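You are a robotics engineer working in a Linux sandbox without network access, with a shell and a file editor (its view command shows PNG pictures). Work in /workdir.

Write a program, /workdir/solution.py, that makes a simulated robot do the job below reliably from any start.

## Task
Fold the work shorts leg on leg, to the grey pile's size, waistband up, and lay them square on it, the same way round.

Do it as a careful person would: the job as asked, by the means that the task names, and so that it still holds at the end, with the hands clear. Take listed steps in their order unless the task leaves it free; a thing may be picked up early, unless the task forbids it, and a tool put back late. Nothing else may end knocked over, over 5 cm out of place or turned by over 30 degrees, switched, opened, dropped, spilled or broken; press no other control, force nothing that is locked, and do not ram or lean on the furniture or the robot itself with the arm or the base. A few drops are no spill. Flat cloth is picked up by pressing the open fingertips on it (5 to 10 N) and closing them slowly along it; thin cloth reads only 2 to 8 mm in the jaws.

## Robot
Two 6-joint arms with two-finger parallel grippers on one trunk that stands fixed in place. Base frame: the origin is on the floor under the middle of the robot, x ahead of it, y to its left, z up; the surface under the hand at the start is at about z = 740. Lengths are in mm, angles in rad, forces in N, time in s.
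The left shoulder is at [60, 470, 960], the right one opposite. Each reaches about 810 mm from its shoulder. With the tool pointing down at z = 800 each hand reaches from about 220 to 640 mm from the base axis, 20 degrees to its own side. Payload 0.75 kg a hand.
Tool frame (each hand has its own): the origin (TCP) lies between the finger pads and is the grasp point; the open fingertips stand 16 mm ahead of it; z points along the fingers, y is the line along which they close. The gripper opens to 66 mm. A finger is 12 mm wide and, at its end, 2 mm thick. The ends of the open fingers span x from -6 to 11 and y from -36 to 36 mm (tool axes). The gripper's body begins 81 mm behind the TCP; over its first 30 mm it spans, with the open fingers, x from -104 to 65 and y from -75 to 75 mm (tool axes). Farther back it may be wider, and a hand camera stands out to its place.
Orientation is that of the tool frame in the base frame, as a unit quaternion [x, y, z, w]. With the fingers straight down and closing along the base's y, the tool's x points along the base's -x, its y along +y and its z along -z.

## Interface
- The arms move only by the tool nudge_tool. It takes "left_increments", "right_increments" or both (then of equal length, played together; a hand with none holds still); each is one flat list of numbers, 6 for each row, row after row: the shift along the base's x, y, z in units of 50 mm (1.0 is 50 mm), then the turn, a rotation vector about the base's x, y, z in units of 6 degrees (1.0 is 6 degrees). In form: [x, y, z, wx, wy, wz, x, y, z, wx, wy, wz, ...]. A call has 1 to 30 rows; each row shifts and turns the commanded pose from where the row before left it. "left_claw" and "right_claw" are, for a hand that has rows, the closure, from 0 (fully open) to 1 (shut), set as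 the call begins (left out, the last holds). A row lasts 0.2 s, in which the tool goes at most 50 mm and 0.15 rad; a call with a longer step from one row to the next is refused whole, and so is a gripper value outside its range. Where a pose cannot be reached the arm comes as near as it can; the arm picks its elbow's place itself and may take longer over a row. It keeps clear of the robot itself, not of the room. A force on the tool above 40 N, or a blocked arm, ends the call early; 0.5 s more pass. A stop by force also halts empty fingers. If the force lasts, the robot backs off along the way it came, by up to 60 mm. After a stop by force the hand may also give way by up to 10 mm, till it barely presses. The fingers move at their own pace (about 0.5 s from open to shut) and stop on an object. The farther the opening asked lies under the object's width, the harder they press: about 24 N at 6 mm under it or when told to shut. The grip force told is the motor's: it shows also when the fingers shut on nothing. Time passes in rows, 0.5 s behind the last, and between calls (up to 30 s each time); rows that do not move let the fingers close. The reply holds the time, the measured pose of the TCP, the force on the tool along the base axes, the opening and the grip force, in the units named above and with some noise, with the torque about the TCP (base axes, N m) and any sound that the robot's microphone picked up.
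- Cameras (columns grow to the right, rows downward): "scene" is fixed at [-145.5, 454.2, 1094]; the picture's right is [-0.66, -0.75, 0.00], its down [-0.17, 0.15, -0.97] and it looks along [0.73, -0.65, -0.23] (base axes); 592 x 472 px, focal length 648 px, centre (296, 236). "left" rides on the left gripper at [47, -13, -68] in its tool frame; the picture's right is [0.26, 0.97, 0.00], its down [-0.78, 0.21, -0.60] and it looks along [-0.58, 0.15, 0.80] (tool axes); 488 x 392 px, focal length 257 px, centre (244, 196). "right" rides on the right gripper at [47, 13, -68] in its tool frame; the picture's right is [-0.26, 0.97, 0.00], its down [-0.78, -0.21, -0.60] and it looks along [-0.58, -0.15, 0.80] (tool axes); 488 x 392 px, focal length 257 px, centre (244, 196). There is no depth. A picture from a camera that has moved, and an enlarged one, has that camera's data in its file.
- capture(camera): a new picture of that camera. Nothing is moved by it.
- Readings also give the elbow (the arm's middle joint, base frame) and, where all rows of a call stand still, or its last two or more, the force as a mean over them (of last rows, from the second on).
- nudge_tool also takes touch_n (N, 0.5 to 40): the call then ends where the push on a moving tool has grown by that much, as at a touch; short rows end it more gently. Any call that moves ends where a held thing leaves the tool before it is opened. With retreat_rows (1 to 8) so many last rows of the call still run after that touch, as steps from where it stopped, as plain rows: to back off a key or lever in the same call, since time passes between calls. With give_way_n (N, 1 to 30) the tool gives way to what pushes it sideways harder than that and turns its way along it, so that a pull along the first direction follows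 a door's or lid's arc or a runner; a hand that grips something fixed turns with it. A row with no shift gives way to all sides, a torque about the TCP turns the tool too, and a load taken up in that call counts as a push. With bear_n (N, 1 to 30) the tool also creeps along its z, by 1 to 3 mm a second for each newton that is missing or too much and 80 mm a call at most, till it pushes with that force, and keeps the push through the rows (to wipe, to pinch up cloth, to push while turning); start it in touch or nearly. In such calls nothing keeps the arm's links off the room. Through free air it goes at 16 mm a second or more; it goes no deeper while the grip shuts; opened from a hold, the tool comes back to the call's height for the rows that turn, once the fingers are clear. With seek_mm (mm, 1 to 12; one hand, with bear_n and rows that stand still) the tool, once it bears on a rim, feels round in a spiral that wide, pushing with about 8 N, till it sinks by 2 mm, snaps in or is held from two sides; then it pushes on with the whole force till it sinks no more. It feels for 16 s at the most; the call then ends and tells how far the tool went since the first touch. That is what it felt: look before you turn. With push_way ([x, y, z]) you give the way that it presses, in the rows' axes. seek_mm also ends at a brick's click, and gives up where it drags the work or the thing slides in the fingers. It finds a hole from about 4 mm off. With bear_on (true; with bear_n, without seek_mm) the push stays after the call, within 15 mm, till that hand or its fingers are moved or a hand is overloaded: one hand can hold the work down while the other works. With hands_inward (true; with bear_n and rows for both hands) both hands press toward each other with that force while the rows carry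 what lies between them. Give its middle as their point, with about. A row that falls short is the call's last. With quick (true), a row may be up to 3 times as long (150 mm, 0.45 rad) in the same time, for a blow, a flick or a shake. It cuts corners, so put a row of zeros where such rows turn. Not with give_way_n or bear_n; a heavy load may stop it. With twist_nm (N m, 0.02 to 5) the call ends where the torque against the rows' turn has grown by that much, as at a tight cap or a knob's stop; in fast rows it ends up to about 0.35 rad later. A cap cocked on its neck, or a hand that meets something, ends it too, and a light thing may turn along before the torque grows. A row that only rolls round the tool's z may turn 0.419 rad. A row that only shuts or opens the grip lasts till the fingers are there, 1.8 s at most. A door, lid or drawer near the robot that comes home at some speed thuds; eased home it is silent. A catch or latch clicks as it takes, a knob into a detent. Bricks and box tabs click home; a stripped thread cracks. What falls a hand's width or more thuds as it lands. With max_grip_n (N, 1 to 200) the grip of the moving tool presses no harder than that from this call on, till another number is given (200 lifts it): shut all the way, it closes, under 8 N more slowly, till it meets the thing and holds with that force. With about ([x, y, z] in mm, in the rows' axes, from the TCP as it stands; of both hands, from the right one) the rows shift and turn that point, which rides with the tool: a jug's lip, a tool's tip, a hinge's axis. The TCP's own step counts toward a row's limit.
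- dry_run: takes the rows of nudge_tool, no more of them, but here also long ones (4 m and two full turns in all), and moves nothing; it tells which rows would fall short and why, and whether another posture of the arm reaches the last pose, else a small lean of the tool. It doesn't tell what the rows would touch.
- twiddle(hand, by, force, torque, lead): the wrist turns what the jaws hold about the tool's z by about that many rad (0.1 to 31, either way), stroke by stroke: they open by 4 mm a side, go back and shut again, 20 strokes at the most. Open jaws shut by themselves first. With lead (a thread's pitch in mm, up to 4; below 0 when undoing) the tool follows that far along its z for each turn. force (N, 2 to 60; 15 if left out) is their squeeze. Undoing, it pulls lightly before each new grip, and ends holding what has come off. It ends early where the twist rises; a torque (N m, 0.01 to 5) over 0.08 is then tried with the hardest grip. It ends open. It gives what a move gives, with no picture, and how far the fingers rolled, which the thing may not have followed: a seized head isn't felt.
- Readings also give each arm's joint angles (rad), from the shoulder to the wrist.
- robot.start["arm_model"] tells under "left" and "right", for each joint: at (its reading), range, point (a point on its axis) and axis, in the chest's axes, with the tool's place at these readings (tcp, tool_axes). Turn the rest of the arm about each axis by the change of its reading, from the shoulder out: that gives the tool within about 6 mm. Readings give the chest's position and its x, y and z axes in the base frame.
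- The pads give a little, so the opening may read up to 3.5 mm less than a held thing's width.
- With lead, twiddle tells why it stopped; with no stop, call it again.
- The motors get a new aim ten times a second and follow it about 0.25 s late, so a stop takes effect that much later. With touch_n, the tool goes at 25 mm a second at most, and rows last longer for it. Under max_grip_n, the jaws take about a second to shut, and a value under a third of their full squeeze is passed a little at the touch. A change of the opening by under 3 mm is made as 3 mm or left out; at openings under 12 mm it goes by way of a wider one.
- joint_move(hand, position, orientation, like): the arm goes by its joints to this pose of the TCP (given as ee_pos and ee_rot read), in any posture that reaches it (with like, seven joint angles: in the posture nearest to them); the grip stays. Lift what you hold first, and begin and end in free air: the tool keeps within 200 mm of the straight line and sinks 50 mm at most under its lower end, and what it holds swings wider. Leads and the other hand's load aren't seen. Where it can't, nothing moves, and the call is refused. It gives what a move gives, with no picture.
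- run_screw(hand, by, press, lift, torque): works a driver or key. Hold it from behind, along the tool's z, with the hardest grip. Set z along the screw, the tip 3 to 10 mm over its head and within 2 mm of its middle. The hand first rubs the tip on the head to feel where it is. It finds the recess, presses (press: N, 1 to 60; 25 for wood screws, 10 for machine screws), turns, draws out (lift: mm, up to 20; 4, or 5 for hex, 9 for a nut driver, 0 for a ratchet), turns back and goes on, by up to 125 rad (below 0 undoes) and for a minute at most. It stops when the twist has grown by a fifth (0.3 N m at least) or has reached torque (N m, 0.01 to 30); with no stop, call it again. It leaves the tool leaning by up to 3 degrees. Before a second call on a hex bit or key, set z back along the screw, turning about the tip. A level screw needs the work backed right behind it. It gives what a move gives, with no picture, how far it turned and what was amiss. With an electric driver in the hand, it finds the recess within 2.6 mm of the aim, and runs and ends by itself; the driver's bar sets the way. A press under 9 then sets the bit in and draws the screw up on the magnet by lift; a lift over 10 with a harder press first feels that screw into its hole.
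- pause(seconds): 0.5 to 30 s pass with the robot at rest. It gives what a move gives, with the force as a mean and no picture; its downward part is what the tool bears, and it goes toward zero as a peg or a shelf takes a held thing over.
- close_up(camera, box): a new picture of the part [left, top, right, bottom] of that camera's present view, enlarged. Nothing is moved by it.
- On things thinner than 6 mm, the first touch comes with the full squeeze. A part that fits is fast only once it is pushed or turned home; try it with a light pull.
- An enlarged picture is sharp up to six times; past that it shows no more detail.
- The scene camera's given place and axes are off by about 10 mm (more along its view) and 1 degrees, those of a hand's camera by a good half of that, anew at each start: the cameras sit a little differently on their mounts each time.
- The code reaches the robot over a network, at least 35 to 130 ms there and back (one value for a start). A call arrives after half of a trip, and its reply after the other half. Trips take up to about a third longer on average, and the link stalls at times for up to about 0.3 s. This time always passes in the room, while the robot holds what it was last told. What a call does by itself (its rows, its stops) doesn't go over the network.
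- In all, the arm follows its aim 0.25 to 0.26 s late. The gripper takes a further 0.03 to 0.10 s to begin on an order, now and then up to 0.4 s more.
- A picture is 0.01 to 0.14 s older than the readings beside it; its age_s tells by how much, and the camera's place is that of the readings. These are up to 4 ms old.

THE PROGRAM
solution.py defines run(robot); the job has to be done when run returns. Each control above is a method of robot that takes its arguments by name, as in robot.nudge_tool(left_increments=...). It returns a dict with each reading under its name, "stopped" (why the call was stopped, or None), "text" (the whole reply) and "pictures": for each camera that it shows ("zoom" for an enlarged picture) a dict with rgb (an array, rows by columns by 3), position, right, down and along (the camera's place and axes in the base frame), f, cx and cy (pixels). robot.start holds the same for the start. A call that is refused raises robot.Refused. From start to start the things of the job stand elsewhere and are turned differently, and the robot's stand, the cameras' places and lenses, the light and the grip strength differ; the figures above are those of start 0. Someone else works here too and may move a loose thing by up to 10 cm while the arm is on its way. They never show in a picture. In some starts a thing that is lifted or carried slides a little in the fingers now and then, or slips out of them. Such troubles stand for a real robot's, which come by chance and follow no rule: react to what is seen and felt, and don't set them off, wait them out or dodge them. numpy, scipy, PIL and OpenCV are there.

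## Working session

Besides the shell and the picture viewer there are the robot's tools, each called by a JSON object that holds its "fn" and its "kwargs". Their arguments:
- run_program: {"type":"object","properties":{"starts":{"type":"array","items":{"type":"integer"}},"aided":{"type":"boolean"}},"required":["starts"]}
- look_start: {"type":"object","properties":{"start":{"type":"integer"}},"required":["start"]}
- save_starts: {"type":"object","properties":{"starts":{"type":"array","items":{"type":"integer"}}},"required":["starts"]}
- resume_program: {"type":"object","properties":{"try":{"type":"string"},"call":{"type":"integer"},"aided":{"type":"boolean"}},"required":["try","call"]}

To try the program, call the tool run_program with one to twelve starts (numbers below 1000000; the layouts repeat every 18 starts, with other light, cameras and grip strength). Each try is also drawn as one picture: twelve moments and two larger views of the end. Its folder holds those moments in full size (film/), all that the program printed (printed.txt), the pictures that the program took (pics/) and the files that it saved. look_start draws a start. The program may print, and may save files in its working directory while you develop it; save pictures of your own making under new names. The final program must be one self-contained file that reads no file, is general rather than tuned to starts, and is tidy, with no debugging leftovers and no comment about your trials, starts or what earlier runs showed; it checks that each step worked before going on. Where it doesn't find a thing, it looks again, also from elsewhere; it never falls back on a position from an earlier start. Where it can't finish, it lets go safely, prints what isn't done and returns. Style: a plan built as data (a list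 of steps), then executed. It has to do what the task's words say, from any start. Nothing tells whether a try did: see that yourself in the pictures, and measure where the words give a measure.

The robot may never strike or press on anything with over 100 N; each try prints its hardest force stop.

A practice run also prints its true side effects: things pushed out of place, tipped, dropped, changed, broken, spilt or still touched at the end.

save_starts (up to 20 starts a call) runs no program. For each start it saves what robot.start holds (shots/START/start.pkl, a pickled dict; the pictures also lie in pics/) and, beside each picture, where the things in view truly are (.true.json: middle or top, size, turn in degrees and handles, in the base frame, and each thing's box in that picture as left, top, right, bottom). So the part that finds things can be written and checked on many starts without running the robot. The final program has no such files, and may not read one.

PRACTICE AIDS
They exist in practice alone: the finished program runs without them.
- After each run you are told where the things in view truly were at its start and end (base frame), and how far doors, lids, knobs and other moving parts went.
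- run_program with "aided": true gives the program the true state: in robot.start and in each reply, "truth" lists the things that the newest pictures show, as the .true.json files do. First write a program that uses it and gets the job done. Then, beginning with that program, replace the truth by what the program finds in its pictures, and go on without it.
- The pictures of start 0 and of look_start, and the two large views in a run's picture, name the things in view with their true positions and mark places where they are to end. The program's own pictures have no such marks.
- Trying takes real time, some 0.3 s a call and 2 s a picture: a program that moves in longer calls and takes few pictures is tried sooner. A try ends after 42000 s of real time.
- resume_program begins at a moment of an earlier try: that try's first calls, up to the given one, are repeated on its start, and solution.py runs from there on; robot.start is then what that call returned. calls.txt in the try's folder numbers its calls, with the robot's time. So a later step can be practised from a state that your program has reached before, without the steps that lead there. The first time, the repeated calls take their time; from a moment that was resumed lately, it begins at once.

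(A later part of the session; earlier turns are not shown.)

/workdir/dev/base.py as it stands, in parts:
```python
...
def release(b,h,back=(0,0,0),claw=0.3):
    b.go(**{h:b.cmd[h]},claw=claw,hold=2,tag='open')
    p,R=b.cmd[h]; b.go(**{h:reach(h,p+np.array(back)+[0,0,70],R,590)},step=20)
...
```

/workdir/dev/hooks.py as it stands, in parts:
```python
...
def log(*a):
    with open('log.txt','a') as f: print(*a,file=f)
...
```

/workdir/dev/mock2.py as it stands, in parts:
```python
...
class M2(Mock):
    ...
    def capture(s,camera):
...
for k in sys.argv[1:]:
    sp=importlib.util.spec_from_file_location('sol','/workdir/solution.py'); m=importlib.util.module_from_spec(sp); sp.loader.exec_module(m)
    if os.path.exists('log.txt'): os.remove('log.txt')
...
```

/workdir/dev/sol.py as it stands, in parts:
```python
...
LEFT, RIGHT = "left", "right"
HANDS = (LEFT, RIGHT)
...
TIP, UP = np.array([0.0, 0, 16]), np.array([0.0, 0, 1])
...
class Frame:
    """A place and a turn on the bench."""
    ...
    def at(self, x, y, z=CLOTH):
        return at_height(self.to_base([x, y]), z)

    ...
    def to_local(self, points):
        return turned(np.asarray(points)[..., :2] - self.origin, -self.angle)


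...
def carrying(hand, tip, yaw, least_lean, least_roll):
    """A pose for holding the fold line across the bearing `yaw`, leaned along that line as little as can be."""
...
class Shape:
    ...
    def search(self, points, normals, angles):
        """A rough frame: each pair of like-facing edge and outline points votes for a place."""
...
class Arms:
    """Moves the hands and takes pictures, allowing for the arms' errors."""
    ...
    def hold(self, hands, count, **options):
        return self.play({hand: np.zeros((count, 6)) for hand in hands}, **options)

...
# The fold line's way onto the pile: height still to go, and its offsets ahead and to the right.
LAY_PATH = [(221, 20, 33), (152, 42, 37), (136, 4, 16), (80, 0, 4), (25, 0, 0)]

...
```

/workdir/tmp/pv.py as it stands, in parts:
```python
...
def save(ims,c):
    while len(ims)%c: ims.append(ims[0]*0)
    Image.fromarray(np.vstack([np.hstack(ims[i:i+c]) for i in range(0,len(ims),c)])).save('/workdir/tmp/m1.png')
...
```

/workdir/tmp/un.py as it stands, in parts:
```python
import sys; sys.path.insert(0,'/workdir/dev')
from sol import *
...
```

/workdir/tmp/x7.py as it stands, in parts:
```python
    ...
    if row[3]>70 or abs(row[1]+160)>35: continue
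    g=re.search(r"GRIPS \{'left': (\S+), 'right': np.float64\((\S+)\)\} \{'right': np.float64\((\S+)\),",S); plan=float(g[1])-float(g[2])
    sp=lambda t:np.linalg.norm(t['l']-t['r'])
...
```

```bash
cd /workdir; python3 tmp/fin.py runs/058_*; for d in runs/058_*; do echo $d; sed -n '/STEP 9/,/STEP 12/p' $d/log.txt | grep -v "fit\|EDGE" | cut -c1-230 | grep -A60 "GRIPS" | grep "STAGE\|GRIPS\|SEAT\|claw=0.7\|settled" ; done
```

```text
058_start238 x -138 132 y -164 157 size 270 321 top 818 pile moved [[1.0, -11.0, 11.0], [0.0, -17.0, 13.0]] rear 335 [] [] 
058_start256 x -151 135 y -170 156 size 286 326 top 819 pile moved [[-2.0, 4.0, 2.0], [-6.0, -3.0, 4.0]] rear 355 [] [] 
058_start274 x -151 125 y -160 158 size 276 318 top 808 pile moved [[3.0, 8.0, 9.0], [1.0, 1.0, 10.0]] rear 342 [] [] 
runs/058_start238
   GRIPS {'left': -36.0, 'right': np.float64(-227.676105164756)} {'right': np.float64(-18.0), 'left': np.float64(0.0)}
   STAGE own [[296, -394, 890], [315, -356, 864], [254, -283, 809], [275, -268, 812]] neck [[151, -138, 803]] tips [[136, -184, 1047], [278, -300, 1052]]
   STAGE own [[291, -399, 892], [316, -355, 864], [256, -281, 810], [276, -265, 812]] neck [[150, -138, 803]] tips [[136, -184, 1048], [277, -300, 1053]]
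   STAGE own [[292, -397, 892], [317, -353, 865], [256, -279, 810], [277, -264, 813]] neck [[151, -136, 804]] tips [[135, -184, 1048], [277, -300, 1054]]
   STAGE own [[92, -174, 878], [129, -161, 850], [150, -69, 807], [185, -73, 812]] neck [[170, 119, 805]] tips [[157, 75, 1047], [153, -112, 1051]]
   STAGE own [[112, -171, 855], [150, -150, 829], [158, -56, 790], [193, -60, 795]] neck [[173, 133, 798]] tips [[157, 78, 1037], [160, -113, 1032]]
   STAGE own [[102, -168, 854], [140, -149, 827], [157, -55, 789], [191, -58, 793]] neck [[177, 135, 799]] tips [[157, 78, 1037], [159, -113, 1030]]
   STAGE own [[103, -170, 856], [141, -151, 829], [156, -56, 790], [188, -60, 794]] neck [[175, 133, 799]] tips [[157, 78, 1037], [158, -113, 1032]]
   settled l want [ 593.8  215.8 1037. ] err [-1.  -0.4  0.3] [ 0.1 -0.  -0.5] r want [ 539.3   32.  1037. ] err [ 0.3 -0.3 -4.9] [-0.5  0.3  0.2]
   STAGE own [[101, -169, 857], [139, -151, 830], [154, -57, 791], [186, -61, 795]] neck [[173, 133, 799]] tips [[157, 78, 1038], [158, -112, 1033]]
   STAGE own [[-11, -168, 772], [55, -147, 785], [124, -57, 774], [134, -62, 796]] neck [[149, 121, 764]] tips [[-76, 112, 834], [-77, -82, 839]]
   STAGE own [[-10, -168, 772], [57, -145, 784], [124, -54, 772], [135, -53, 792]] neck [[144, 134, 771]] tips [[-93, 113, 797], [-93, -80, 796]]
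   STAGE own [[-10, -168, 772], [56, -144, 784], [124, -54, 773], [134, -52, 791]] neck [[142, 136, 772]] tips [[-96, 113, 791], [-94, -78, 793]]
   settled l want [358.8 320.  790. ] err [1.7 0.7 1.2] [-0.1 -0.3 -0.2] r want [304.2 136.3 790. ] err [3.6 0.2 3.1] [ 0.3 -0.4  0. ]
#178 t=255 n left_claw=0.7 l [359.7 323.6 789.5] F=[ 1. -0.  1.] w=19.8 g=0.1 r [307.4 137.2 793.5] F=[-1. -2.  0.] w=19.6 g=0.1 
   STAGE own [[-10, -168, 772], [56, -144, 784], [124, -54, 772], [134, -52, 791]] neck [[142, 136, 771]] tips [[-97, 116, 789], [-94, -78, 794]]
   STAGE own [[-10, -167, 772], [56, -144, 785], [119, -44, 776], [124, -40, 794]] neck [[126, 149, 776]] tips [[-130, 119, 912], [-124, -82, 894]]
   STAGE own [[-10, -167, 772], [56, -144, 785], [119, -44, 776], [124, -40, 794]] neck [[126, 149, 776]] tips [[-130, 118, 913], [-125, -82, 894]]
   SEAT (6,4,1.6) extent [[-192.0, -200.0], [135.0, 155.0]] overhang 48.0
runs/058_start256
   GRIPS {'left': -36.0, 'right': np.float64(-230.83640228597335)} {'right': np.float64(-20.000000000000057), 'left': np.float64(0.0)}
   STAGE own [[329, -363, 882], [315, -327, 836], [261, -257, 802], [280, -252, 808]] neck [[157, -111, 811]] tips [[139, -182, 1047], [281, -303, 1046]]
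   STAGE own [[326, -366, 883], [312, -331, 838], [258, -262, 803], [279, -256, 810]] neck [[154, -116, 810]] tips [[139, -182, 1047], [280, -303, 1048]]
   STAGE own [[323, -370, 885], [309, -335, 840], [255, -267, 804], [275, -261, 811]] neck [[144, -127, 808]] tips [[139, -182, 1048], [280, -303, 1049]]
   STAGE own [[107, -187, 877], [118, -147, 836], [136, -66, 807], [162, -74, 811]] neck [[177, 120, 811]] tips [[158, 75, 1045], [154, -116, 1052]]
   STAGE own [[123, -176, 853], [130, -134, 812], [141, -50, 788], [170, -57, 791]] neck [[167, 136, 804]] tips [[157, 78, 1037], [159, -115, 1030]]
   STAGE own [[119, -175, 853], [131, -133, 812], [143, -48, 788], [172, -56, 791]] neck [[173, 138, 804]] tips [[157, 79, 1036], [157, -114, 1029]]
   STAGE own [[120, -176, 853], [132, -133, 813], [144, -49, 788], [172, -57, 792]] neck [[172, 136, 804]] tips [[157, 79, 1037], [157, -115, 1030]]
   STAGE own [[123, -180, 859], [135, -140, 819], [146, -57, 793], [175, -64, 797]] neck [[173, 129, 804]] tips [[157, 78, 1037], [158, -116, 1036]]
   settled l want [ 590.1  215.4 1037. ] err [-0.9 -0.3 -0.2] [ 0.2  0.  -0.7] r want [ 537.9   27.7 1037. ] err [-0.2 -0.5 -0.8] [-0.1  0.1  0.4]
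   STAGE own [[122, -181, 860], [134, -140, 820], [145, -57, 794], [173, -65, 798]] neck [[173, 129, 804]] tips [[157, 78, 1037], [158, -116, 1037]]
   STAGE own [[-29, -168, 755], [79, -146, 780], [111, -53, 773], [138, -63, 776]] neck [[140, 121, 762]] tips [[-77, 109, 835], [-74, -86, 847]]
   STAGE own [[-29, -168, 755], [78, -143, 780], [109, -49, 773], [135, -56, 779]] neck [[140, 129, 768]] tips [[-93, 113, 796], [-96, -83, 791]]
   STAGE own [[-29, -168, 756], [79, -142, 780], [109, -47, 773], [135, -55, 780]] neck [[138, 132, 770]] tips [[-96, 114, 791], [-96, -83, 791]]
   settled l want [353.2 315.5 790. ] err [1.1 1.3 0.7] [ 0.  -0.5 -0.2] r want [301.  127.8 790. ] err [ 0.8 -0.2  0.7] [ 0.4 -0.2  0.3]
#185 t=263 n left_claw=0.7 l [354.4 322.7 788.7] F=[ 0. -0.  2.] w=19.9 g=0.1 r [301.5 129.2 791.9] F=[ 0. -1.  1.] w=19.6 g=0.4 
   STAGE own [[-28, -169, 756], [79, -142, 780], [109, -47, 773], [135, -55, 779]] neck [[138, 132, 768]] tips [[-98, 119, 789], [-97, -81, 792]]
   STAGE own [[-28, -169, 756], [79, -141, 781], [109, -44, 773], [127, -47, 787]] neck [[129, 144, 774]] tips [[-129, 122, 911], [-119, -88, 891]]
   STAGE own [[-28, -169, 756], [79, -141, 781], [109, -44, 773], [127, -47, 787]] neck [[129, 144, 774]] tips [[-129, 121, 912], [-119, -87, 895]]
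   SEAT (1,5,3.2) extent [[-244.0, -204.0], [137.0, 159.0]] overhang 59.0
runs/058_start274
   GRIPS {'left': -36.0, 'right': np.float64(-228.6367496169262)} {'right': np.float64(-16.0), 'left': np.float64(0.0)}
   STAGE own [[301, -371, 871], [309, -343, 856], [261, -255, 811], [285, -241, 817]] neck [[135, -124, 812]] tips [[144, -177, 1048], [281, -299, 1050]]
   STAGE own [[304, -371, 876], [313, -343, 862], [263, -257, 815], [288, -241, 822]] neck [[134, -128, 814]] tips [[144, -177, 1053], [281, -299, 1056]]
   STAGE own [[305, -370, 876], [313, -342, 861], [254, -264, 815], [279, -250, 820]] neck [[125, -135, 814]] tips [[145, -177, 1054], [281, -299, 1056]]
   STAGE own [[99, -172, 861], [132, -156, 845], [147, -67, 806], [175, -75, 810]] neck [[172, 116, 805]] tips [[157, 73, 1043], [150, -115, 1046]]
   STAGE own [[132, -169, 848], [166, -149, 836], [162, -61, 798], [190, -67, 803]] neck [[172, 123, 799]] tips [[158, 78, 1036], [157, -112, 1040]]
   settled l want [ 589.1  209.4 1037. ] err [-0.6 -1.  -0.8] [ 0.1  0.3 -0.5] r want [ 536.9   24.  1037. ] err [-0.7  1.6  2.9] [ 0.1 -0.2 -0.2]
   STAGE own [[123, -168, 848], [155, -150, 834], [162, -60, 797], [191, -67, 802]] neck [[175, 124, 800]] tips [[157, 78, 1036], [157, -112, 1037]]
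   STAGE own [[30, -162, 780], [67, -142, 784], [124, -51, 773], [151, -41, 785]] neck [[142, 136, 770]] tips [[-75, 112, 835], [-70, -82, 828]]
   STAGE own [[30, -162, 781], [67, -141, 785], [121, -48, 773], [143, -36, 789]] neck [[135, 146, 772]] tips [[-94, 113, 799], [-91, -80, 794]]
   STAGE own [[30, -162, 781], [67, -141, 785], [121, -47, 773], [142, -35, 789]] neck [[132, 147, 772]] tips [[-96, 113, 791], [-92, -80, 792]]
   STAGE own [[30, -162, 781], [65, -142, 785], [121, -48, 773], [141, -35, 789]] neck [[132, 147, 772]] tips [[-97, 113, 790], [-93, -80, 792]]
   settled l want [352.6 310.3 790. ] err [0.7 1.1 0.5] [ 0.  -0.5  0.1] r want [300.5 125.5 790. ] err [ 3.9 -0.8  1.6] [-0.  -0.3 -0. ]
#183 t=277 n left_claw=0.7 l [352.4 316.7 788.1] F=[-1. -0.  1.] w=20.2 g=0.3 r [305.2 126.4 794.6] F=[0. 0. 0.] w=19.3 g=0.0  SHORT right hand out of reach, approached as far as the arm can: row 1 (row 1: the arm can't take that 
   STAGE own [[30, -162, 781], [66, -142, 785], [121, -47, 773], [142, -35, 787]] neck [[133, 147, 772]] tips [[-99, 118, 788], [-93, -78, 795]]
   STAGE own [[30, -162, 781], [56, -143, 786], [112, -43, 774], [117, -43, 791]] neck [[119, 151, 781]] tips [[-131, 120, 909], [-128, -87, 886]]
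   STAGE own [[30, -162, 781], [56, -143, 786], [112, -43, 774], [117, -43, 791]] neck [[119, 151, 781]] tips [[-131, 120, 910], [-129, -86, 890]]
   SEAT (7,1,2.0) extent [[-249.0, -181.0], [130.0, 154.0]] overhang 105.0
```

View /workdir/tmp/m1.png

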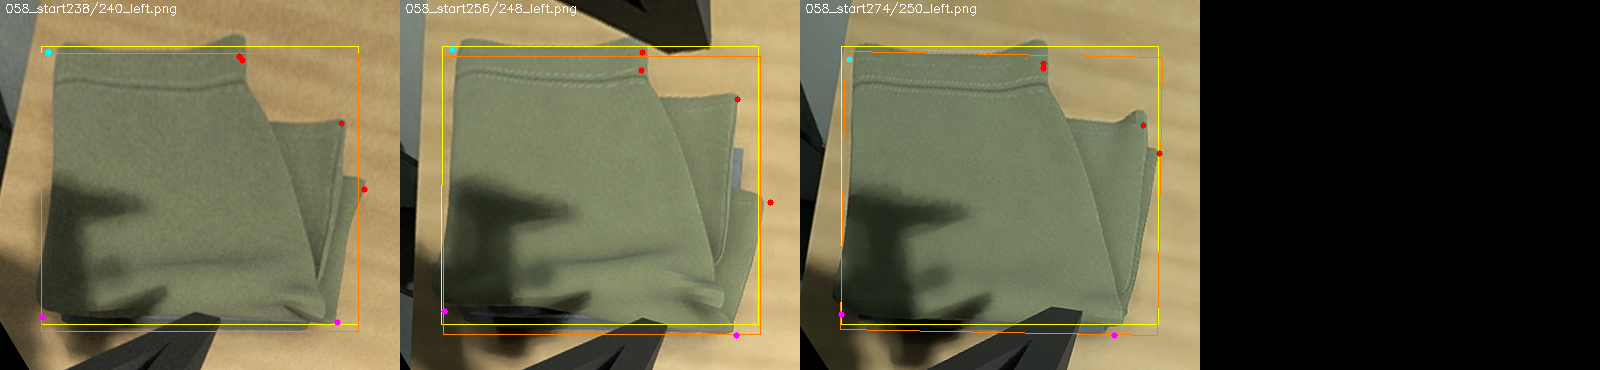

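```bash
cd /workdir; ls runs | cut -c1-3 | uniq -c | tail -16 | tr '\n' ' '; echo; python3 tmp/fin.py runs/056_* | cut -c1-75; for d in runs/05[2-8]_*; do [ -f $d/log.txt ] && grep -q "INPILE END" $d/log.txt && echo $(basename $d) L$(grep START $d/log.txt | cut -d' ' -f2) $(grep -m1 "INPILE END" $d/log.txt | cut -d' ' -f6- | sed 's/corners.*own/own/') $(grep GRIPS $d/log.txt | sed 's/.*{.right.: np.float64(\([-0-9.]\{1,5\}\).*/skew \1/') $(grep "LOCATED grey" $d/log.txt | tail -1 | awk '{print $3}'); done
```

```text
     12 040      12 041      12 042      12 046      12 047       1 048       1 049      12 050       1 051       1 052      10 053      12 054      12 055      12 056      12 057       3 058 
056_start216 x -135 144 y -151 167 size 280 319 top 810 pile moved [[11.0, 
056_start217 x -135 136 y -159 153 size 271 312 top 811 pile moved [[2.0, -
056_start219 x -138 143 y -154 148 size 282 302 top 805 pile moved [[11.0, 
056_start220 x -127 141 y -171 153 size 268 324 top 818 pile moved [[2.0, 1
056_start221 x -141 135 y -163 167 size 275 330 top 807 pile moved [[-5.0, 
056_start222 x -147 143 y -160 143 size 289 303 top 813 pile moved [[30.0, 
056_start223 x -126 129 y -155 158 size 255 313 top 814 pile moved [[16.0, 
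056_start224 x -140 134 y -156 155 size 274 311 top 810 pile moved [[33.0, 
056_start228 x -145 142 y -166 160 size 286 326 top 812 pile moved [[7.0, 1
056_start229 x -132 133 y -150 162 size 265 313 top 817 pile moved [[22.0, 
056_start232 x -130 150 y -153 168 size 280 321 top 809 pile moved [[21.0, 
056_start233 x -134 140 y -150 175 size 274 325 top 813 pile moved [[2.0, 1
053_start139 L8 own [[-242, -784], [-215, -280], [117, -249], [193, -631]] neck [169, -439] top 770.0 (346,489,0.6)
053_start142 L8 own [[-229, -415], [-256, -472], [17, -303], [-173, -604]] neck [-26, -476] top 836.0 (424,453,1.3)
053_start169 L7 own [[-228, -377], [-282, -465], [25, -292], [-146, -614]] neck [-11, -473] top 855.0 (422,436,4.6)
054_start171 L7 own [[-169, -818], [-198, -273], [286, -305], [304, -699]] neck [301, -504] top 766.0 (383,454,0.7)
054_start179 L0 own [[-205, -802], [-245, -251], [241, -277], [261, -671]] neck [255, -477] top 768.0 (430,534,-0.4)
056_start216 L15 own [[23, -154], [101, -101], [144, -3], [133, -33]] neck [129, 159] top 810.0 skew -8.0 (402,152,-0.7)
056_start217 L12 own [[34, -163], [89, -120], [129, -36], [122, -59]] neck [134, 133] top 811.0 skew -6.0 (401,144,1.5)
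056_start219 L5 own [[53, -154], [67, -132], [142, -16], [133, -52]] neck [142, 143] top 806.0 skew -8.0 (396,142,2.8)
056_start220 L11 own [[11, -172], [60, -135], [133, -35], [141, -42]] neck [142, 150] top 818.0 skew -20.0 (426,194,-18.5)
056_start221 L3 own [[38, -169], [84, -114], [133, -24], [131, -30]] neck [119, 165] top 807.0 skew -26.0 (408,158,-1.9)
056_start222 L11 own [[16, -162], [68, -137], [124, -57], [127, -64]] neck [143, 130] top 814.0 skew -16.0 (388,135,6.0)
056_start223 L2 own [[45, -156], [90, -131], [112, -41], [127, -33]] neck [128, 155] top 814.0 skew -10.0 (405,166,-7.2)
056_start224 L15 own [[12, -158], [64, -141], [113, -48], [125, -54]] neck [134, 138] top 810.0 skew -10.0 (396,133,5.6)
056_start228 L2 own [[8, -170], [94, -115], [128, -39], [142, -20]] neck [129, 157] top 813.0 skew -14.0 (395,144,4.8)
056_start229 L5 own [[19, -154], [98, -112], [126, -40], [130, -29]] neck [134, 156] top 817.0 skew -12.0 (389,137,5.6)
056_start232 L2 own [[24, -157], [62, -133], [150, -27], [134, -35]] neck [143, 159] top 809.0 skew -8.0 (408,153,-1.8)
056_start233 L0 own [[54, -150], [90, -125], [136, -21], [139, -18]] neck [127, 175] top 813.0 skew -20.0 (407,159,-5.1)
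058_start238 L11 own [[-7, -165], [60, -143], [123, -44], [128, -40]] neck [132, 149] top 818.0 skew -18.0 (420,185,-16.5)
058_start256 L0 own [[-24, -167], [84, -139], [115, -43], [132, -46]] neck [137, 145] top 820.0 skew -20.0 (417,182,-15.5)
058_start274 L5 own [[32, -162], [59, -144], [116, -44], [122, -44]] neck [126, 150] top 809.0 skew -16.0 (416,176,-15.7)
```

View /workdir/tmp/m1.png

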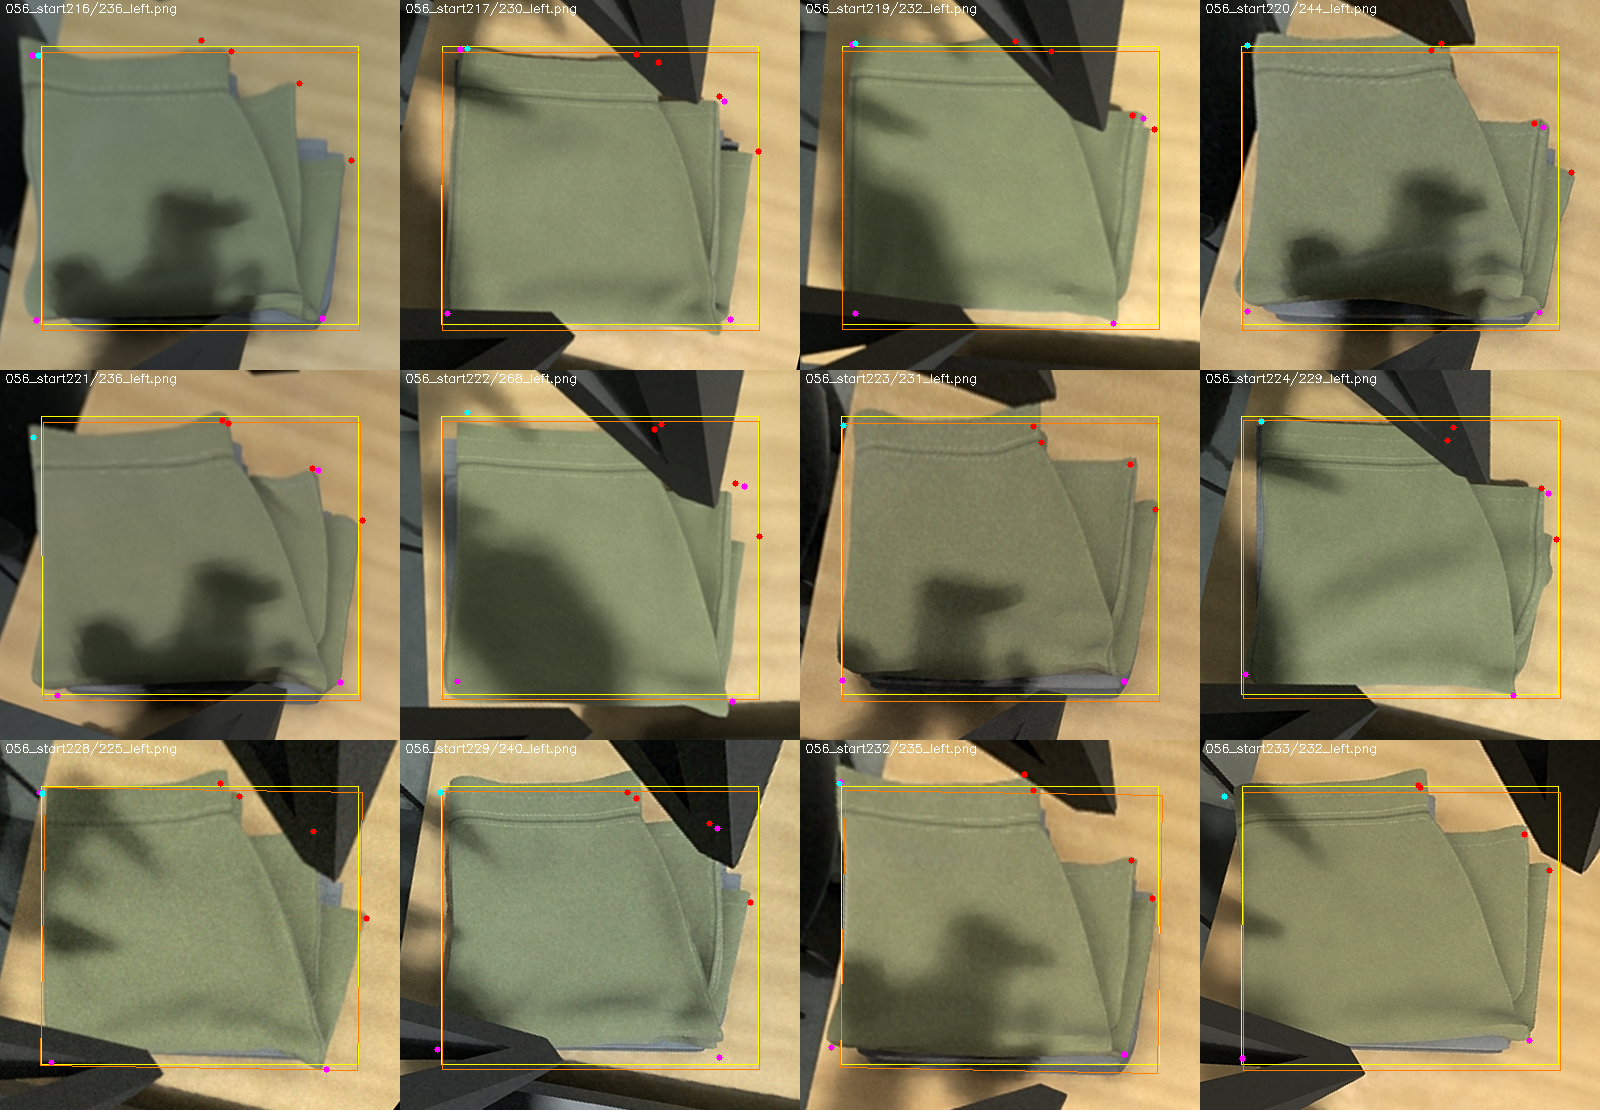

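```bash
cd /workdir; cat > solution.py <<'E'
import numpy as np
from scipy.spatial.transform import Rotation
def run(robot):
    s=robot.start; r=robot.capture(camera='scene'); T={}
    for c in ('left','right'): 
        for t in robot.capture(camera=c).get('truth') or []: T[t['name'],t['centre'][2]<755]=t
    for t in r.get('truth') or []: T[t['name'],t['centre'][2]<755]=t
    for k,t in T.items():
        if 'shorts' in k[0]: print(k,{a:t[a] for a in('centre','yaw','corners','own_corners','neck','top_z') if a in t})
    for h in('left','right'):
        R=Rotation.from_quat(r.get(h+'_ee_rot',s[h+'_ee_rot']))
        print(h,(np.array(s[h+'_ee_pos'])+R.apply([0,0,16])).round(),'z',R.apply([0,0,1]).round(2),'y',R.apply([0,1,0]).round(2),s[h+'_width'],s[h+'_wrist_force'])
E
```

```text
(no output)
```

{"fn": "resume_program", "kwargs": {"try": "057_start238", "call": 169, "aided": true}}

```text
start 238: the program ran to its end; ended at 260 s after 3 calls; force stops 0; side effects: shorts pile was pushed out of place; shorts is still touched; picture: runs/059_start238/film.png
truly, at the start (base frame, mm): work shorts middle [473.0, 50.0, 743.0], its own corners (two of the hem, then the upper outer ends) [[235.0, -267.0, 746.0], [235.0, 367.0, 746.0], [715.0, 248.0, 747.0], [714.0, -145.0, 750.0]], the middle of its top edge [715.0, 50.0, 743.0], 100% lying open; scrap tray middle [330.0, -370.0, 756.0], turned -90.0 degrees; folded shorts middle [501.0, 531.0, 764.0], turned -90.0 degrees; folded shorts middle [495.0, 536.0, 748.0], turned -92.0 degrees
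truly, at the end (base frame, mm): work shorts middle [561.0, 132.0, 942.0], its own corners (two of the hem, then the upper outer ends) [[475.0, -12.0, 862.0], [510.0, -6.0, 848.0], [545.0, 107.0, 793.0], [580.0, 71.0, 796.0]], the middle of its top edge [642.0, 256.0, 813.0], 9% lying open; folded shorts middle [410.0, 179.0, 764.0], turned -105.0 degrees; folded shorts middle [407.0, 188.0, 748.0], turned -107.0 degrees
('work shorts', False) {'centre': [561.0, 132.0, 942.0], 'corners': [[524.0, -13.0, 985.0], [641.0, 256.0, 813.0], [545.0, 248.0, 891.0], [476.0, -12.0, 861.0]], 'own_corners': [[476.0, -12.0, 861.0], [510.0, -6.0, 848.0], [544.0, 107.0, 793.0], [579.0, 71.0, 796.0]], 'neck': [641.0, 256.0, 813.0], 'top_z': 1069.0}
('folded shorts', False) {'centre': [410.0, 179.0, 764.0], 'yaw': -105.0}
('folded shorts', True) {'centre': [407.0, 188.0, 748.0], 'yaw': -107.0}
left [ 583.  214. 1037.] z [ 0.33 -0.09 -0.94] y [ 0.92 -0.21  0.34] 6.4 [0.8, -4.5, -1.3]
right [ 534.   25. 1040.] z [ 0.35  0.63 -0.69] y [-0.87  0.48 -0.01] 5.9 [8.2, 10.1, -0.6]
```

{"fn": "resume_program", "kwargs": {"try": "057_start238", "call": 172, "aided": true}}

```text
start 238: the program ran to its end; ended at 269 s after 3 calls; force stops 0; side effects: shorts pile was pushed out of place; shorts is still touched; picture: runs/060_start238/film.png
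truly, at the start (base frame, mm): work shorts middle [473.0, 50.0, 743.0], its own corners (two of the hem, then the upper outer ends) [[235.0, -267.0, 746.0], [235.0, 367.0, 746.0], [715.0, 248.0, 747.0], [714.0, -145.0, 750.0]], the middle of its top edge [715.0, 50.0, 743.0], 100% lying open; scrap tray middle [330.0, -370.0, 756.0], turned -90.0 degrees; folded shorts middle [501.0, 531.0, 764.0], turned -90.0 degrees; folded shorts middle [495.0, 536.0, 748.0], turned -92.0 degrees
truly, at the end (base frame, mm): work shorts middle [398.0, 205.0, 783.0], its own corners (two of the hem, then the upper outer ends) [[351.0, 33.0, 770.0], [395.0, 35.0, 782.0], [532.0, 109.0, 768.0], [540.0, 103.0, 793.0]], the middle of its top edge [593.0, 289.0, 786.0], 30% lying open; folded shorts middle [410.0, 180.0, 764.0], turned -105.0 degrees; folded shorts middle [407.0, 188.0, 748.0], turned -107.0 degrees
('work shorts', False) {'centre': [398.0, 205.0, 783.0], 'corners': [[540.0, 103.0, 793.0], [593.0, 289.0, 786.0], [342.0, 350.0, 778.0], [245.0, 85.0, 778.0]], 'own_corners': [[351.0, 33.0, 770.0], [395.0, 35.0, 782.0], [532.0, 109.0, 768.0], [540.0, 103.0, 793.0]], 'neck': [593.0, 289.0, 786.0], 'top_z': 824.0}
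('folded shorts', False) {'centre': [410.0, 180.0, 764.0], 'yaw': -105.0}
('folded shorts', True) {'centre': [407.0, 188.0, 748.0], 'yaw': -107.0}
left [350. 324. 790.] z [ 0.29 -0.07 -0.95] y [ 0.93 -0.2   0.3 ] 6.6 [-0.7, -7.7, 9.0]
right [304. 130. 794.] z [ 0.44  0.21 -0.87] y [-0.83  0.47 -0.31] 5.9 [-0.1, 2.3, 4.3]
```

{"fn": "resume_program", "kwargs": {"try": "057_start238", "call": 175, "aided": true}}

```text
start 238: the program ran to its end; ended at 275 s after 3 calls; force stops 0; side effects: shorts pile was pushed out of place; picture: runs/061_start238/film.png
truly, at the start (base frame, mm): work shorts middle [473.0, 50.0, 743.0], its own corners (two of the hem, then the upper outer ends) [[235.0, -267.0, 746.0], [235.0, 367.0, 746.0], [715.0, 248.0, 747.0], [714.0, -145.0, 750.0]], the middle of its top edge [715.0, 50.0, 743.0], 100% lying open; scrap tray middle [330.0, -370.0, 756.0], turned -90.0 degrees; folded shorts middle [501.0, 531.0, 764.0], turned -90.0 degrees; folded shorts middle [495.0, 536.0, 748.0], turned -92.0 degrees
truly, at the end (base frame, mm): work shorts middle [385.0, 217.0, 784.0], its own corners (two of the hem, then the upper outer ends) [[351.0, 33.0, 771.0], [395.0, 38.0, 783.0], [531.0, 132.0, 773.0], [532.0, 137.0, 801.0]], the middle of its top edge [571.0, 323.0, 779.0], 31% lying open; folded shorts middle [410.0, 180.0, 764.0], turned -105.0 degrees; folded shorts middle [407.0, 188.0, 748.0], turned -107.0 degrees
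('work shorts', False) {'centre': [385.0, 217.0, 784.0], 'corners': [[388.0, 28.0, 775.0], [571.0, 323.0, 779.0], [303.0, 364.0, 794.0], [230.0, 95.0, 782.0]], 'own_corners': [[351.0, 33.0, 771.0], [395.0, 38.0, 783.0], [531.0, 132.0, 773.0], [532.0, 137.0, 801.0]], 'neck': [571.0, 323.0, 779.0], 'top_z': 826.0}
('folded shorts', False) {'centre': [410.0, 180.0, 764.0], 'yaw': -105.0}
('folded shorts', True) {'centre': [407.0, 188.0, 748.0], 'yaw': -107.0}
left [318. 346. 906.] z [ 0.25 -0.04 -0.97] y [ 0.95 -0.18  0.25] 66.0 [-0.3, 0.0, -1.7]
right [283. 129. 894.] z [ 0.46  0.25 -0.85] y [-0.82  0.48 -0.3 ] 65.8 [2.2, 7.4, -1.2]
```

```bash
cd /workdir; cp dev/sol_057.py solution.py; for d in runs/056_* runs/058_*; do echo $d $(grep "claw=0.7" $d/log.txt | cut -c1-150); done
cat > tmp/e_rel.py <<'E'

def look(robot):
    T={}
    for t in robot.capture(camera='scene').get('truth') or []: T[t['name'],t['centre'][2]<755]=t
    return T
def show(tag,T,P):
    t=T['work shorts',False]; p=P.to_local(np.array(t['corners']+t['own_corners']+[t['neck']])); r=lambda a:np.rint(a).astype(int).tolist()
    print(tag,'x',r([p[:,0].min(),p[:,0].max()]),'y',r([p[:,1].min(),p[:,1].max()]),'waist',r(p[6:8]),'neck',r(p[8]),'hem',r(p[4:6]),'top',t['top_z'])
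def run(robot):
    arms=Arms(robot); T=look(robot); p=T.get(('folded shorts',False)) or T['folded shorts',True]; P=Frame(*p['centre'][:2],p['yaw']+90)
    show('held',T,P)
    release(arms,P)
    arms.hold(HANDS,1,claw=0); show('free',look(robot),P)
def way(P,*pts): return [-P.ahead*b+UP*u for b,u in pts]
E
cat > tmp/rel.sh <<'E'
#!/bin/sh
cd /workdir; cat dev/sol.py tmp/e_rel.py > solution.py; printf 'def release(arms,P):\n%s\n' "$1" >> solution.py; python3 -m py_compile solution.py
E
chmod +x tmp/rel.sh
tmp/rel.sh "    arms.hold(HANDS,2,claw=0.7); arms.shift({h:way(P,(4,16),(28,32),(28,130)) for h in HANDS},step=14)"
```

```text
runs/056_start216 #172 t=280 n left_claw=0.7 l [308.4 268.2 791. ] F=[-0. 1. 0.] w=19.4 g=0.5 r [303.7 78.2 787.9] F=[-2. -3. 2.] w=19.4 g=0.1
runs/056_start217 #169 t=262 n left_claw=0.7 l [299.5 257.3 787.6] F=[ 0. -0. 1.] w=19.7 g=0.2 r [306.2 57. 791.5] F=[ 1. -0. 0.] w=20.3 g=0.5
runs/056_start219 #166 t=258 n left_claw=0.7 l [294.1 250.3 790.7] F=[ 1. -2. -0.] w=19.8 g=0.1 r [301.5 55.7 788.7] F=[0. 0. 2.] w=19.8 g=0.1
runs/056_start220 #175 t=285 n left_claw=0.7 l [369.6 343.5 787.1] F=[-1. -0. -0.] w=19.9 g=0.2 r [309.1 144.9 787.8] F=[ 0. -0. 9.] w=19.9 g=0.6
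runs/056_start221 #171 t=280 n left_claw=0.7 l [312.6 282.3 785.6] F=[ 0. -0. 1.] w=19.7 g=0.5 r [306.4 77.2 794.6] F=[ 0. -0. 0.] w=20.2 g=0.0 SHORT right hand out
runs/056_start222 #202 t=315 n left_claw=0.7 l [277.5 241.2 787.2] F=[ 0. -2. 2.] w=19.8 g=0.1 r [304.2 40.7 788.1] F=[1. 1. 2.] w=20.1 g=0.1
runs/056_start223 #167 t=260 n left_claw=0.7 l [321.9 294.5 786.9] F=[-0. -1. 1.] w=19.8 g=0.8 r [300.2 97. 787.1] F=[-1. 0. 4.] w=19.9 g=0.6
runs/056_start224 #166 t=267 n left_claw=0.7 l [288.8 240.3 790.1] F=[ 0. -1. 1.] w=20.2 g=0.1 r [305.8 40. 786.8] F=[-1. -2. 2.] w=20.2 g=0.3
runs/056_start228 #163 t=268 n left_claw=0.7 l [285.5 252.6 785.9] F=[1. 0. 1.] w=19.8 g=0.5 r [306.6 61.7 786.1] F=[-2. -3. 4.] w=20.2 g=0.1
runs/056_start229 #177 t=264 n left_claw=0.7 l [278.9 244.9 786.5] F=[ 1. -1. 3.] w=19.8 g=0.9 r [300.4 63.5 787.7] F=[-1. -0. 7.] w=19.8 g=0.8
runs/056_start232 #165 t=269 n left_claw=0.7 l [312.6 273.5 787.2] F=[ 0. -1. 1.] w=19.8 g=0.3 r [303.3 81.3 793.9] F=[-1. 0. -0.] w=19.6 g=0.3 SHORT right hand out
runs/056_start233 #168 t=254 n left_claw=0.7 l [321.2 298.7 784.8] F=[ 1. -4. 3.] w=19.7 g=1.1 r [307.6 80.9 784.8] F=[-1. 2. 9.] w=20.0 g=0.4
runs/058_start238 #178 t=255 n left_claw=0.7 l [359.7 323.6 789.5] F=[ 1. -0. 1.] w=19.8 g=0.1 r [307.4 137.2 793.5] F=[-1. -2. 0.] w=19.6 g=0.1
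runs/058_start256 #185 t=263 n left_claw=0.7 l [354.4 322.7 788.7] F=[ 0. -0. 2.] w=19.9 g=0.1 r [301.5 129.2 791.9] F=[ 0. -1. 1.] w=19.6 g=0.4
runs/058_start274 #183 t=277 n left_claw=0.7 l [352.4 316.7 788.1] F=[-1. -0. 1.] w=20.2 g=0.3 r [305.2 126.4 794.6] F=[0. 0. 0.] w=19.3 g=0.0 SHORT right hand out of
```

{"fn": "resume_program", "kwargs": {"try": "057_start238", "call": 172, "aided": true}}

```text
start 238: the program ran to its end; ended at 275 s after 5 calls; force stops 0; side effects: shorts pile was pushed out of place; picture: runs/062_start238/film.png
truly, at the start (base frame, mm): work shorts middle [473.0, 50.0, 743.0], its own corners (two of the hem, then the upper outer ends) [[235.0, -267.0, 746.0], [235.0, 367.0, 746.0], [715.0, 248.0, 747.0], [714.0, -145.0, 750.0]], the middle of its top edge [715.0, 50.0, 743.0], 100% lying open; scrap tray middle [330.0, -370.0, 756.0], turned -90.0 degrees; folded shorts middle [501.0, 531.0, 764.0], turned -90.0 degrees; folded shorts middle [495.0, 536.0, 748.0], turned -92.0 degrees
truly, at the end (base frame, mm): work shorts middle [391.0, 210.0, 784.0], its own corners (two of the hem, then the upper outer ends) [[351.0, 33.0, 771.0], [395.0, 37.0, 782.0], [534.0, 119.0, 770.0], [538.0, 118.0, 794.0]], the middle of its top edge [584.0, 304.0, 783.0], 31% lying open; folded shorts middle [410.0, 180.0, 764.0], turned -105.0 degrees; folded shorts middle [407.0, 188.0, 748.0], turned -107.0 degrees
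held x [-135, 149] y [-157, 153] waist [[136, -37], [145, -41]] neck [149, 153] hem [[-19, -157], [23, -144]] top 824.0
free x [-152, 140] y [-157, 165] waist [[136, -27], [140, -27]] neck [136, 165] hem [[-19, -157], [23, -142]] top 825.0
```

```bash
cd /workdir; cp runs/062_start238/pics/*scene.png tmp/ 2>/dev/null; ls runs/062_start238/pics; tmp/rel.sh "    arms.hold(HANDS,2,claw=0.7); arms.shift({h:way(P,(10,50),(15,130)) for h in HANDS},step=14)"
```

```text
206_scene.json
206_scene.png
210_scene.json
210_scene.png
```

{"fn": "resume_program", "kwargs": {"try": "057_start238", "call": 172, "aided": true}}

```text
start 238: the program ran to its end; ended at 274 s after 5 calls; force stops 0; side effects: shorts pile was pushed out of place; picture: runs/063_start238/film.png
truly, at the start (base frame, mm): work shorts middle [473.0, 50.0, 743.0], its own corners (two of the hem, then the upper outer ends) [[235.0, -267.0, 746.0], [235.0, 367.0, 746.0], [715.0, 248.0, 747.0], [714.0, -145.0, 750.0]], the middle of its top edge [715.0, 50.0, 743.0], 100% lying open; scrap tray middle [330.0, -370.0, 756.0], turned -90.0 degrees; folded shorts middle [501.0, 531.0, 764.0], turned -90.0 degrees; folded shorts middle [495.0, 536.0, 748.0], turned -92.0 degrees
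truly, at the end (base frame, mm): work shorts middle [393.0, 210.0, 784.0], its own corners (two of the hem, then the upper outer ends) [[351.0, 33.0, 771.0], [395.0, 37.0, 782.0], [534.0, 115.0, 769.0], [537.0, 113.0, 795.0]], the middle of its top edge [590.0, 299.0, 783.0], 31% lying open; folded shorts middle [410.0, 180.0, 764.0], turned -105.0 degrees; folded shorts middle [407.0, 188.0, 748.0], turned -107.0 degrees
held x [-135, 149] y [-157, 153] waist [[136, -37], [145, -41]] neck [149, 153] hem [[-19, -157], [23, -144]] top 824.0
free x [-147, 143] y [-157, 162] waist [[137, -31], [140, -32]] neck [143, 162] hem [[-19, -157], [23, -142]] top 829.0
```

```bash
cd /workdir; cat > tmp/sv.py <<'E'
import sys,glob,numpy as np,cv2
from PIL import Image
ims=[]
for d in sys.argv[1:]:
    for f in sorted(glob.glob('/workdir/runs/%s_*/pics/*scene.png'%d))[-2:]:
        im=np.array(Image.open(f).convert('RGB')).astype(float); im=np.clip(im*150/np.percentile(im,80),0,255).astype('u1')
        im=cv2.resize(im[230:472,170:520],None,fx=2,fy=2,interpolation=cv2.INTER_CUBIC); cv2.putText(im,f[14:],(5,15),0,.5,(255,255,255)); ims.append(im)
Image.fromarray(np.vstack([np.hstack(ims[i:i+2]) for i in range(0,len(ims),2)])).save('/workdir/tmp/m1.png')
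E
python3 tmp/sv.py 062 063
```

```text
(no output)
```

View /workdir/tmp/m1.png

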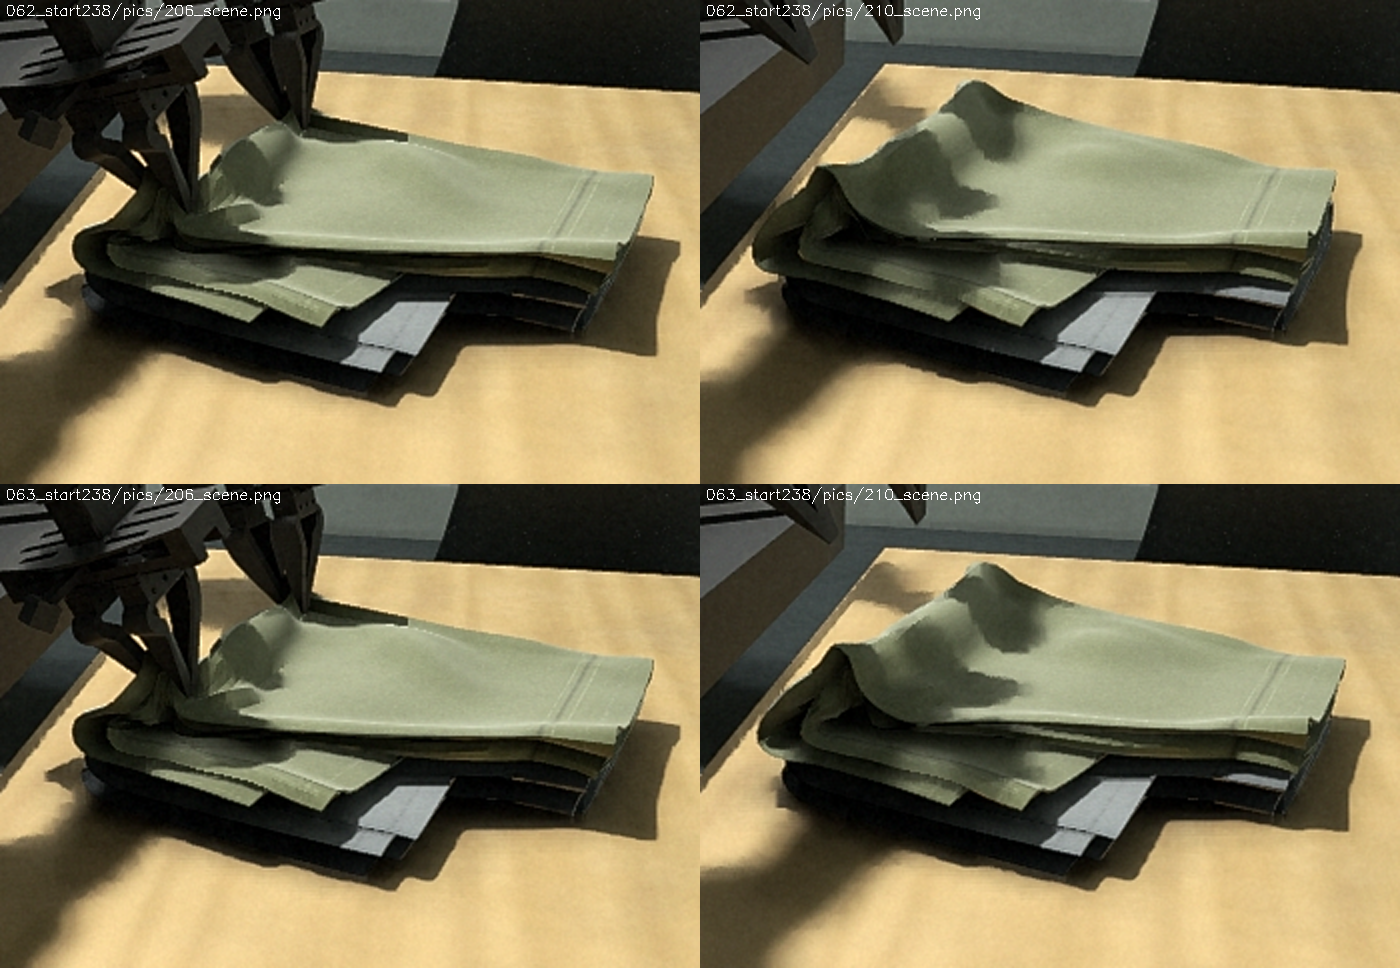

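```bash
cd /workdir; cp dev/sol_057.py solution.py; cat > tmp/x8.py <<'E'
import sys,re,ast,glob; sys.path.insert(0,'/workdir/dev')
from sol import *
np.set_printoptions(precision=0,suppress=True,linewidth=200)
rows=[]
for d in sorted(glob.glob('runs/04[2-9]_*')+glob.glob('runs/05*_*')+glob.glob('runs/0[6-9]*_*')):
    try: L=open(d+'/log.txt').read()
    except: continue
    if 'STEP 10' not in L or 'GRIPS' not in L: continue
    S=L[L.index('STEP 10'):]
    m=re.search(r'INPILE END corners (.*) own (.*) neck (.*) top (.*)',S); h=re.search(r'INPILE the shorts corners (.*) own (.*) neck (.*) top (.*)',S)
    if not m or not h: continue
    src=open(d+'/solution.py').read()
    if 'LAY_PATH = [(221, 20, 33), (152, 42, 37), (136, 4, 16), (80, 0, 4), (25, 0, 0)]' not in src: continue
    own=np.array(ast.literal_eval(m[2])); ho=np.array(ast.literal_eval(h[2])); c=np.array(ast.literal_eval(m[1]))
    if abs(own[0,1]+160)>35: continue
    g=re.search(r"GRIPS \{'left': (\S+), 'right': np.float64\((\S+)\)\} \{'right': np.float64\((\S+)\),",L)
    P=Frame(*ast.literal_eval(re.findall(r'LOCATED grey (\S+)',L[:L.index('STEP 9')])[-1]))
    out=[]
    for hh,b,a in ((221,20,33),(152,42,37),(80,0,4)):
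        r=carrying(RIGHT,P.at(138-235+hh+b,150+float(g[2])-a,790+hh),P.angle+float(g[3]),24,18*(1-hh/235))
        z=r[1].apply([0,0,1]) if r else np.zeros(3); out+=[np.degrees(np.arcsin(z@P.ahead)),np.degrees(np.arcsin(z@P.left))]
    rows.append([P.angle,float(g[3]),*out,ho[0,0],ho[1,0],own[0,0],own[1,0],c[:,0].min(),float(m[4])]); print(d[5:],np.array(rows[-1]))
R=np.array(rows); np.set_printoptions(precision=2); print('ang skew f221 l221 f152 l152 f80 l80 h0 h1 e0 e1 xmin top'); print(np.corrcoef(R.T)[-4:]); print(R.mean(0))
E
python3 tmp/x8.py
```

```text
056_start216 [  -1.   -8.   37.   27.   24.   21.   14.   22.  124.  165.   23.  101. -135.  810.]
056_start217 [   2.   -6.   37.   24.   19.   22.   13.   23.  113.  169.   34.   89. -134.  811.]
056_start219 [   3.   -8.   38.   23.   20.   21.   14.   22.  104.  149.   53.   67. -140.  806.]
056_start220 [ -18.  -20.   18.   37.   16.   28.   20.   24.  124.  150.   11.   60. -130.  818.]
056_start221 [  -2.  -26.   41.   21.   18.   24.   20.   16.  124.  161.   38.   84. -139.  807.]
056_start222 [   6.  -16.   41.   19.   23.   18.   17.   20.   98.  143.   16.   68. -150.  814.]
056_start223 [  -7.  -10.   37.   26.   23.   20.   15.   22.  120.  157.   45.   90. -127.  814.]
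056_start224 [   6.  -10.   39.   21.   21.   21.   15.   22.  102.  150.   12.   64. -142.  810.]
056_start228 [   5.  -14.   38.   27.   29.   17.   16.   20.  120.  150.    8.   94. -144.  813.]
056_start229 [   6.  -12.   39.   26.   27.   19.   16.   21.   98.  144.   19.   98. -133.  817.]
056_start232 [  -2.   -8.   38.   25.   22.   21.   14.   22.  130.  159.   24.   62. -131.  809.]
056_start233 [  -5.  -20.   41.   21.   16.   23.   18.   19.  117.  145.   54.   90. -134.  813.]
058_start238 [ -16.  -18.   17.   37.   14.   26.   19.   23.  106.  142.   -7.   60. -141.  818.]
058_start256 [ -16.  -20.   14.   39.   20.   22.   19.   20.  127.  139.  -24.   84. -152.  820.]
058_start274 [ -16.  -16.   16.   36.   13.   25.   17.   20.  125.  159.   32.   59. -151.  809.]
ang skew f221 l221 f152 l152 f80 l80 h0 h1 e0 e1 xmin top
[[ 0.31  0.23  0.58 -0.62 -0.09 -0.05 -0.32 -0.26 -0.03  0.47  1.    0.15  0.45 -0.68]
 [ 0.38  0.12  0.44 -0.29  0.59 -0.5  -0.19 -0.28  0.07  0.19  0.15  1.    0.26  0.08]
 [ 0.07  0.31  0.36 -0.24  0.12  0.08 -0.28  0.36  0.12  0.38  0.45  0.26  1.   -0.04]
 [-0.46 -0.33 -0.52  0.58  0.02  0.14  0.43  0.29 -0.08 -0.63 -0.68  0.08 -0.04  1.  ]]
[  -3.77  -14.13   32.74   27.26   20.25   21.91   16.46   21.05  115.47  152.13   22.53   78.   -138.87  812.6 ]
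```

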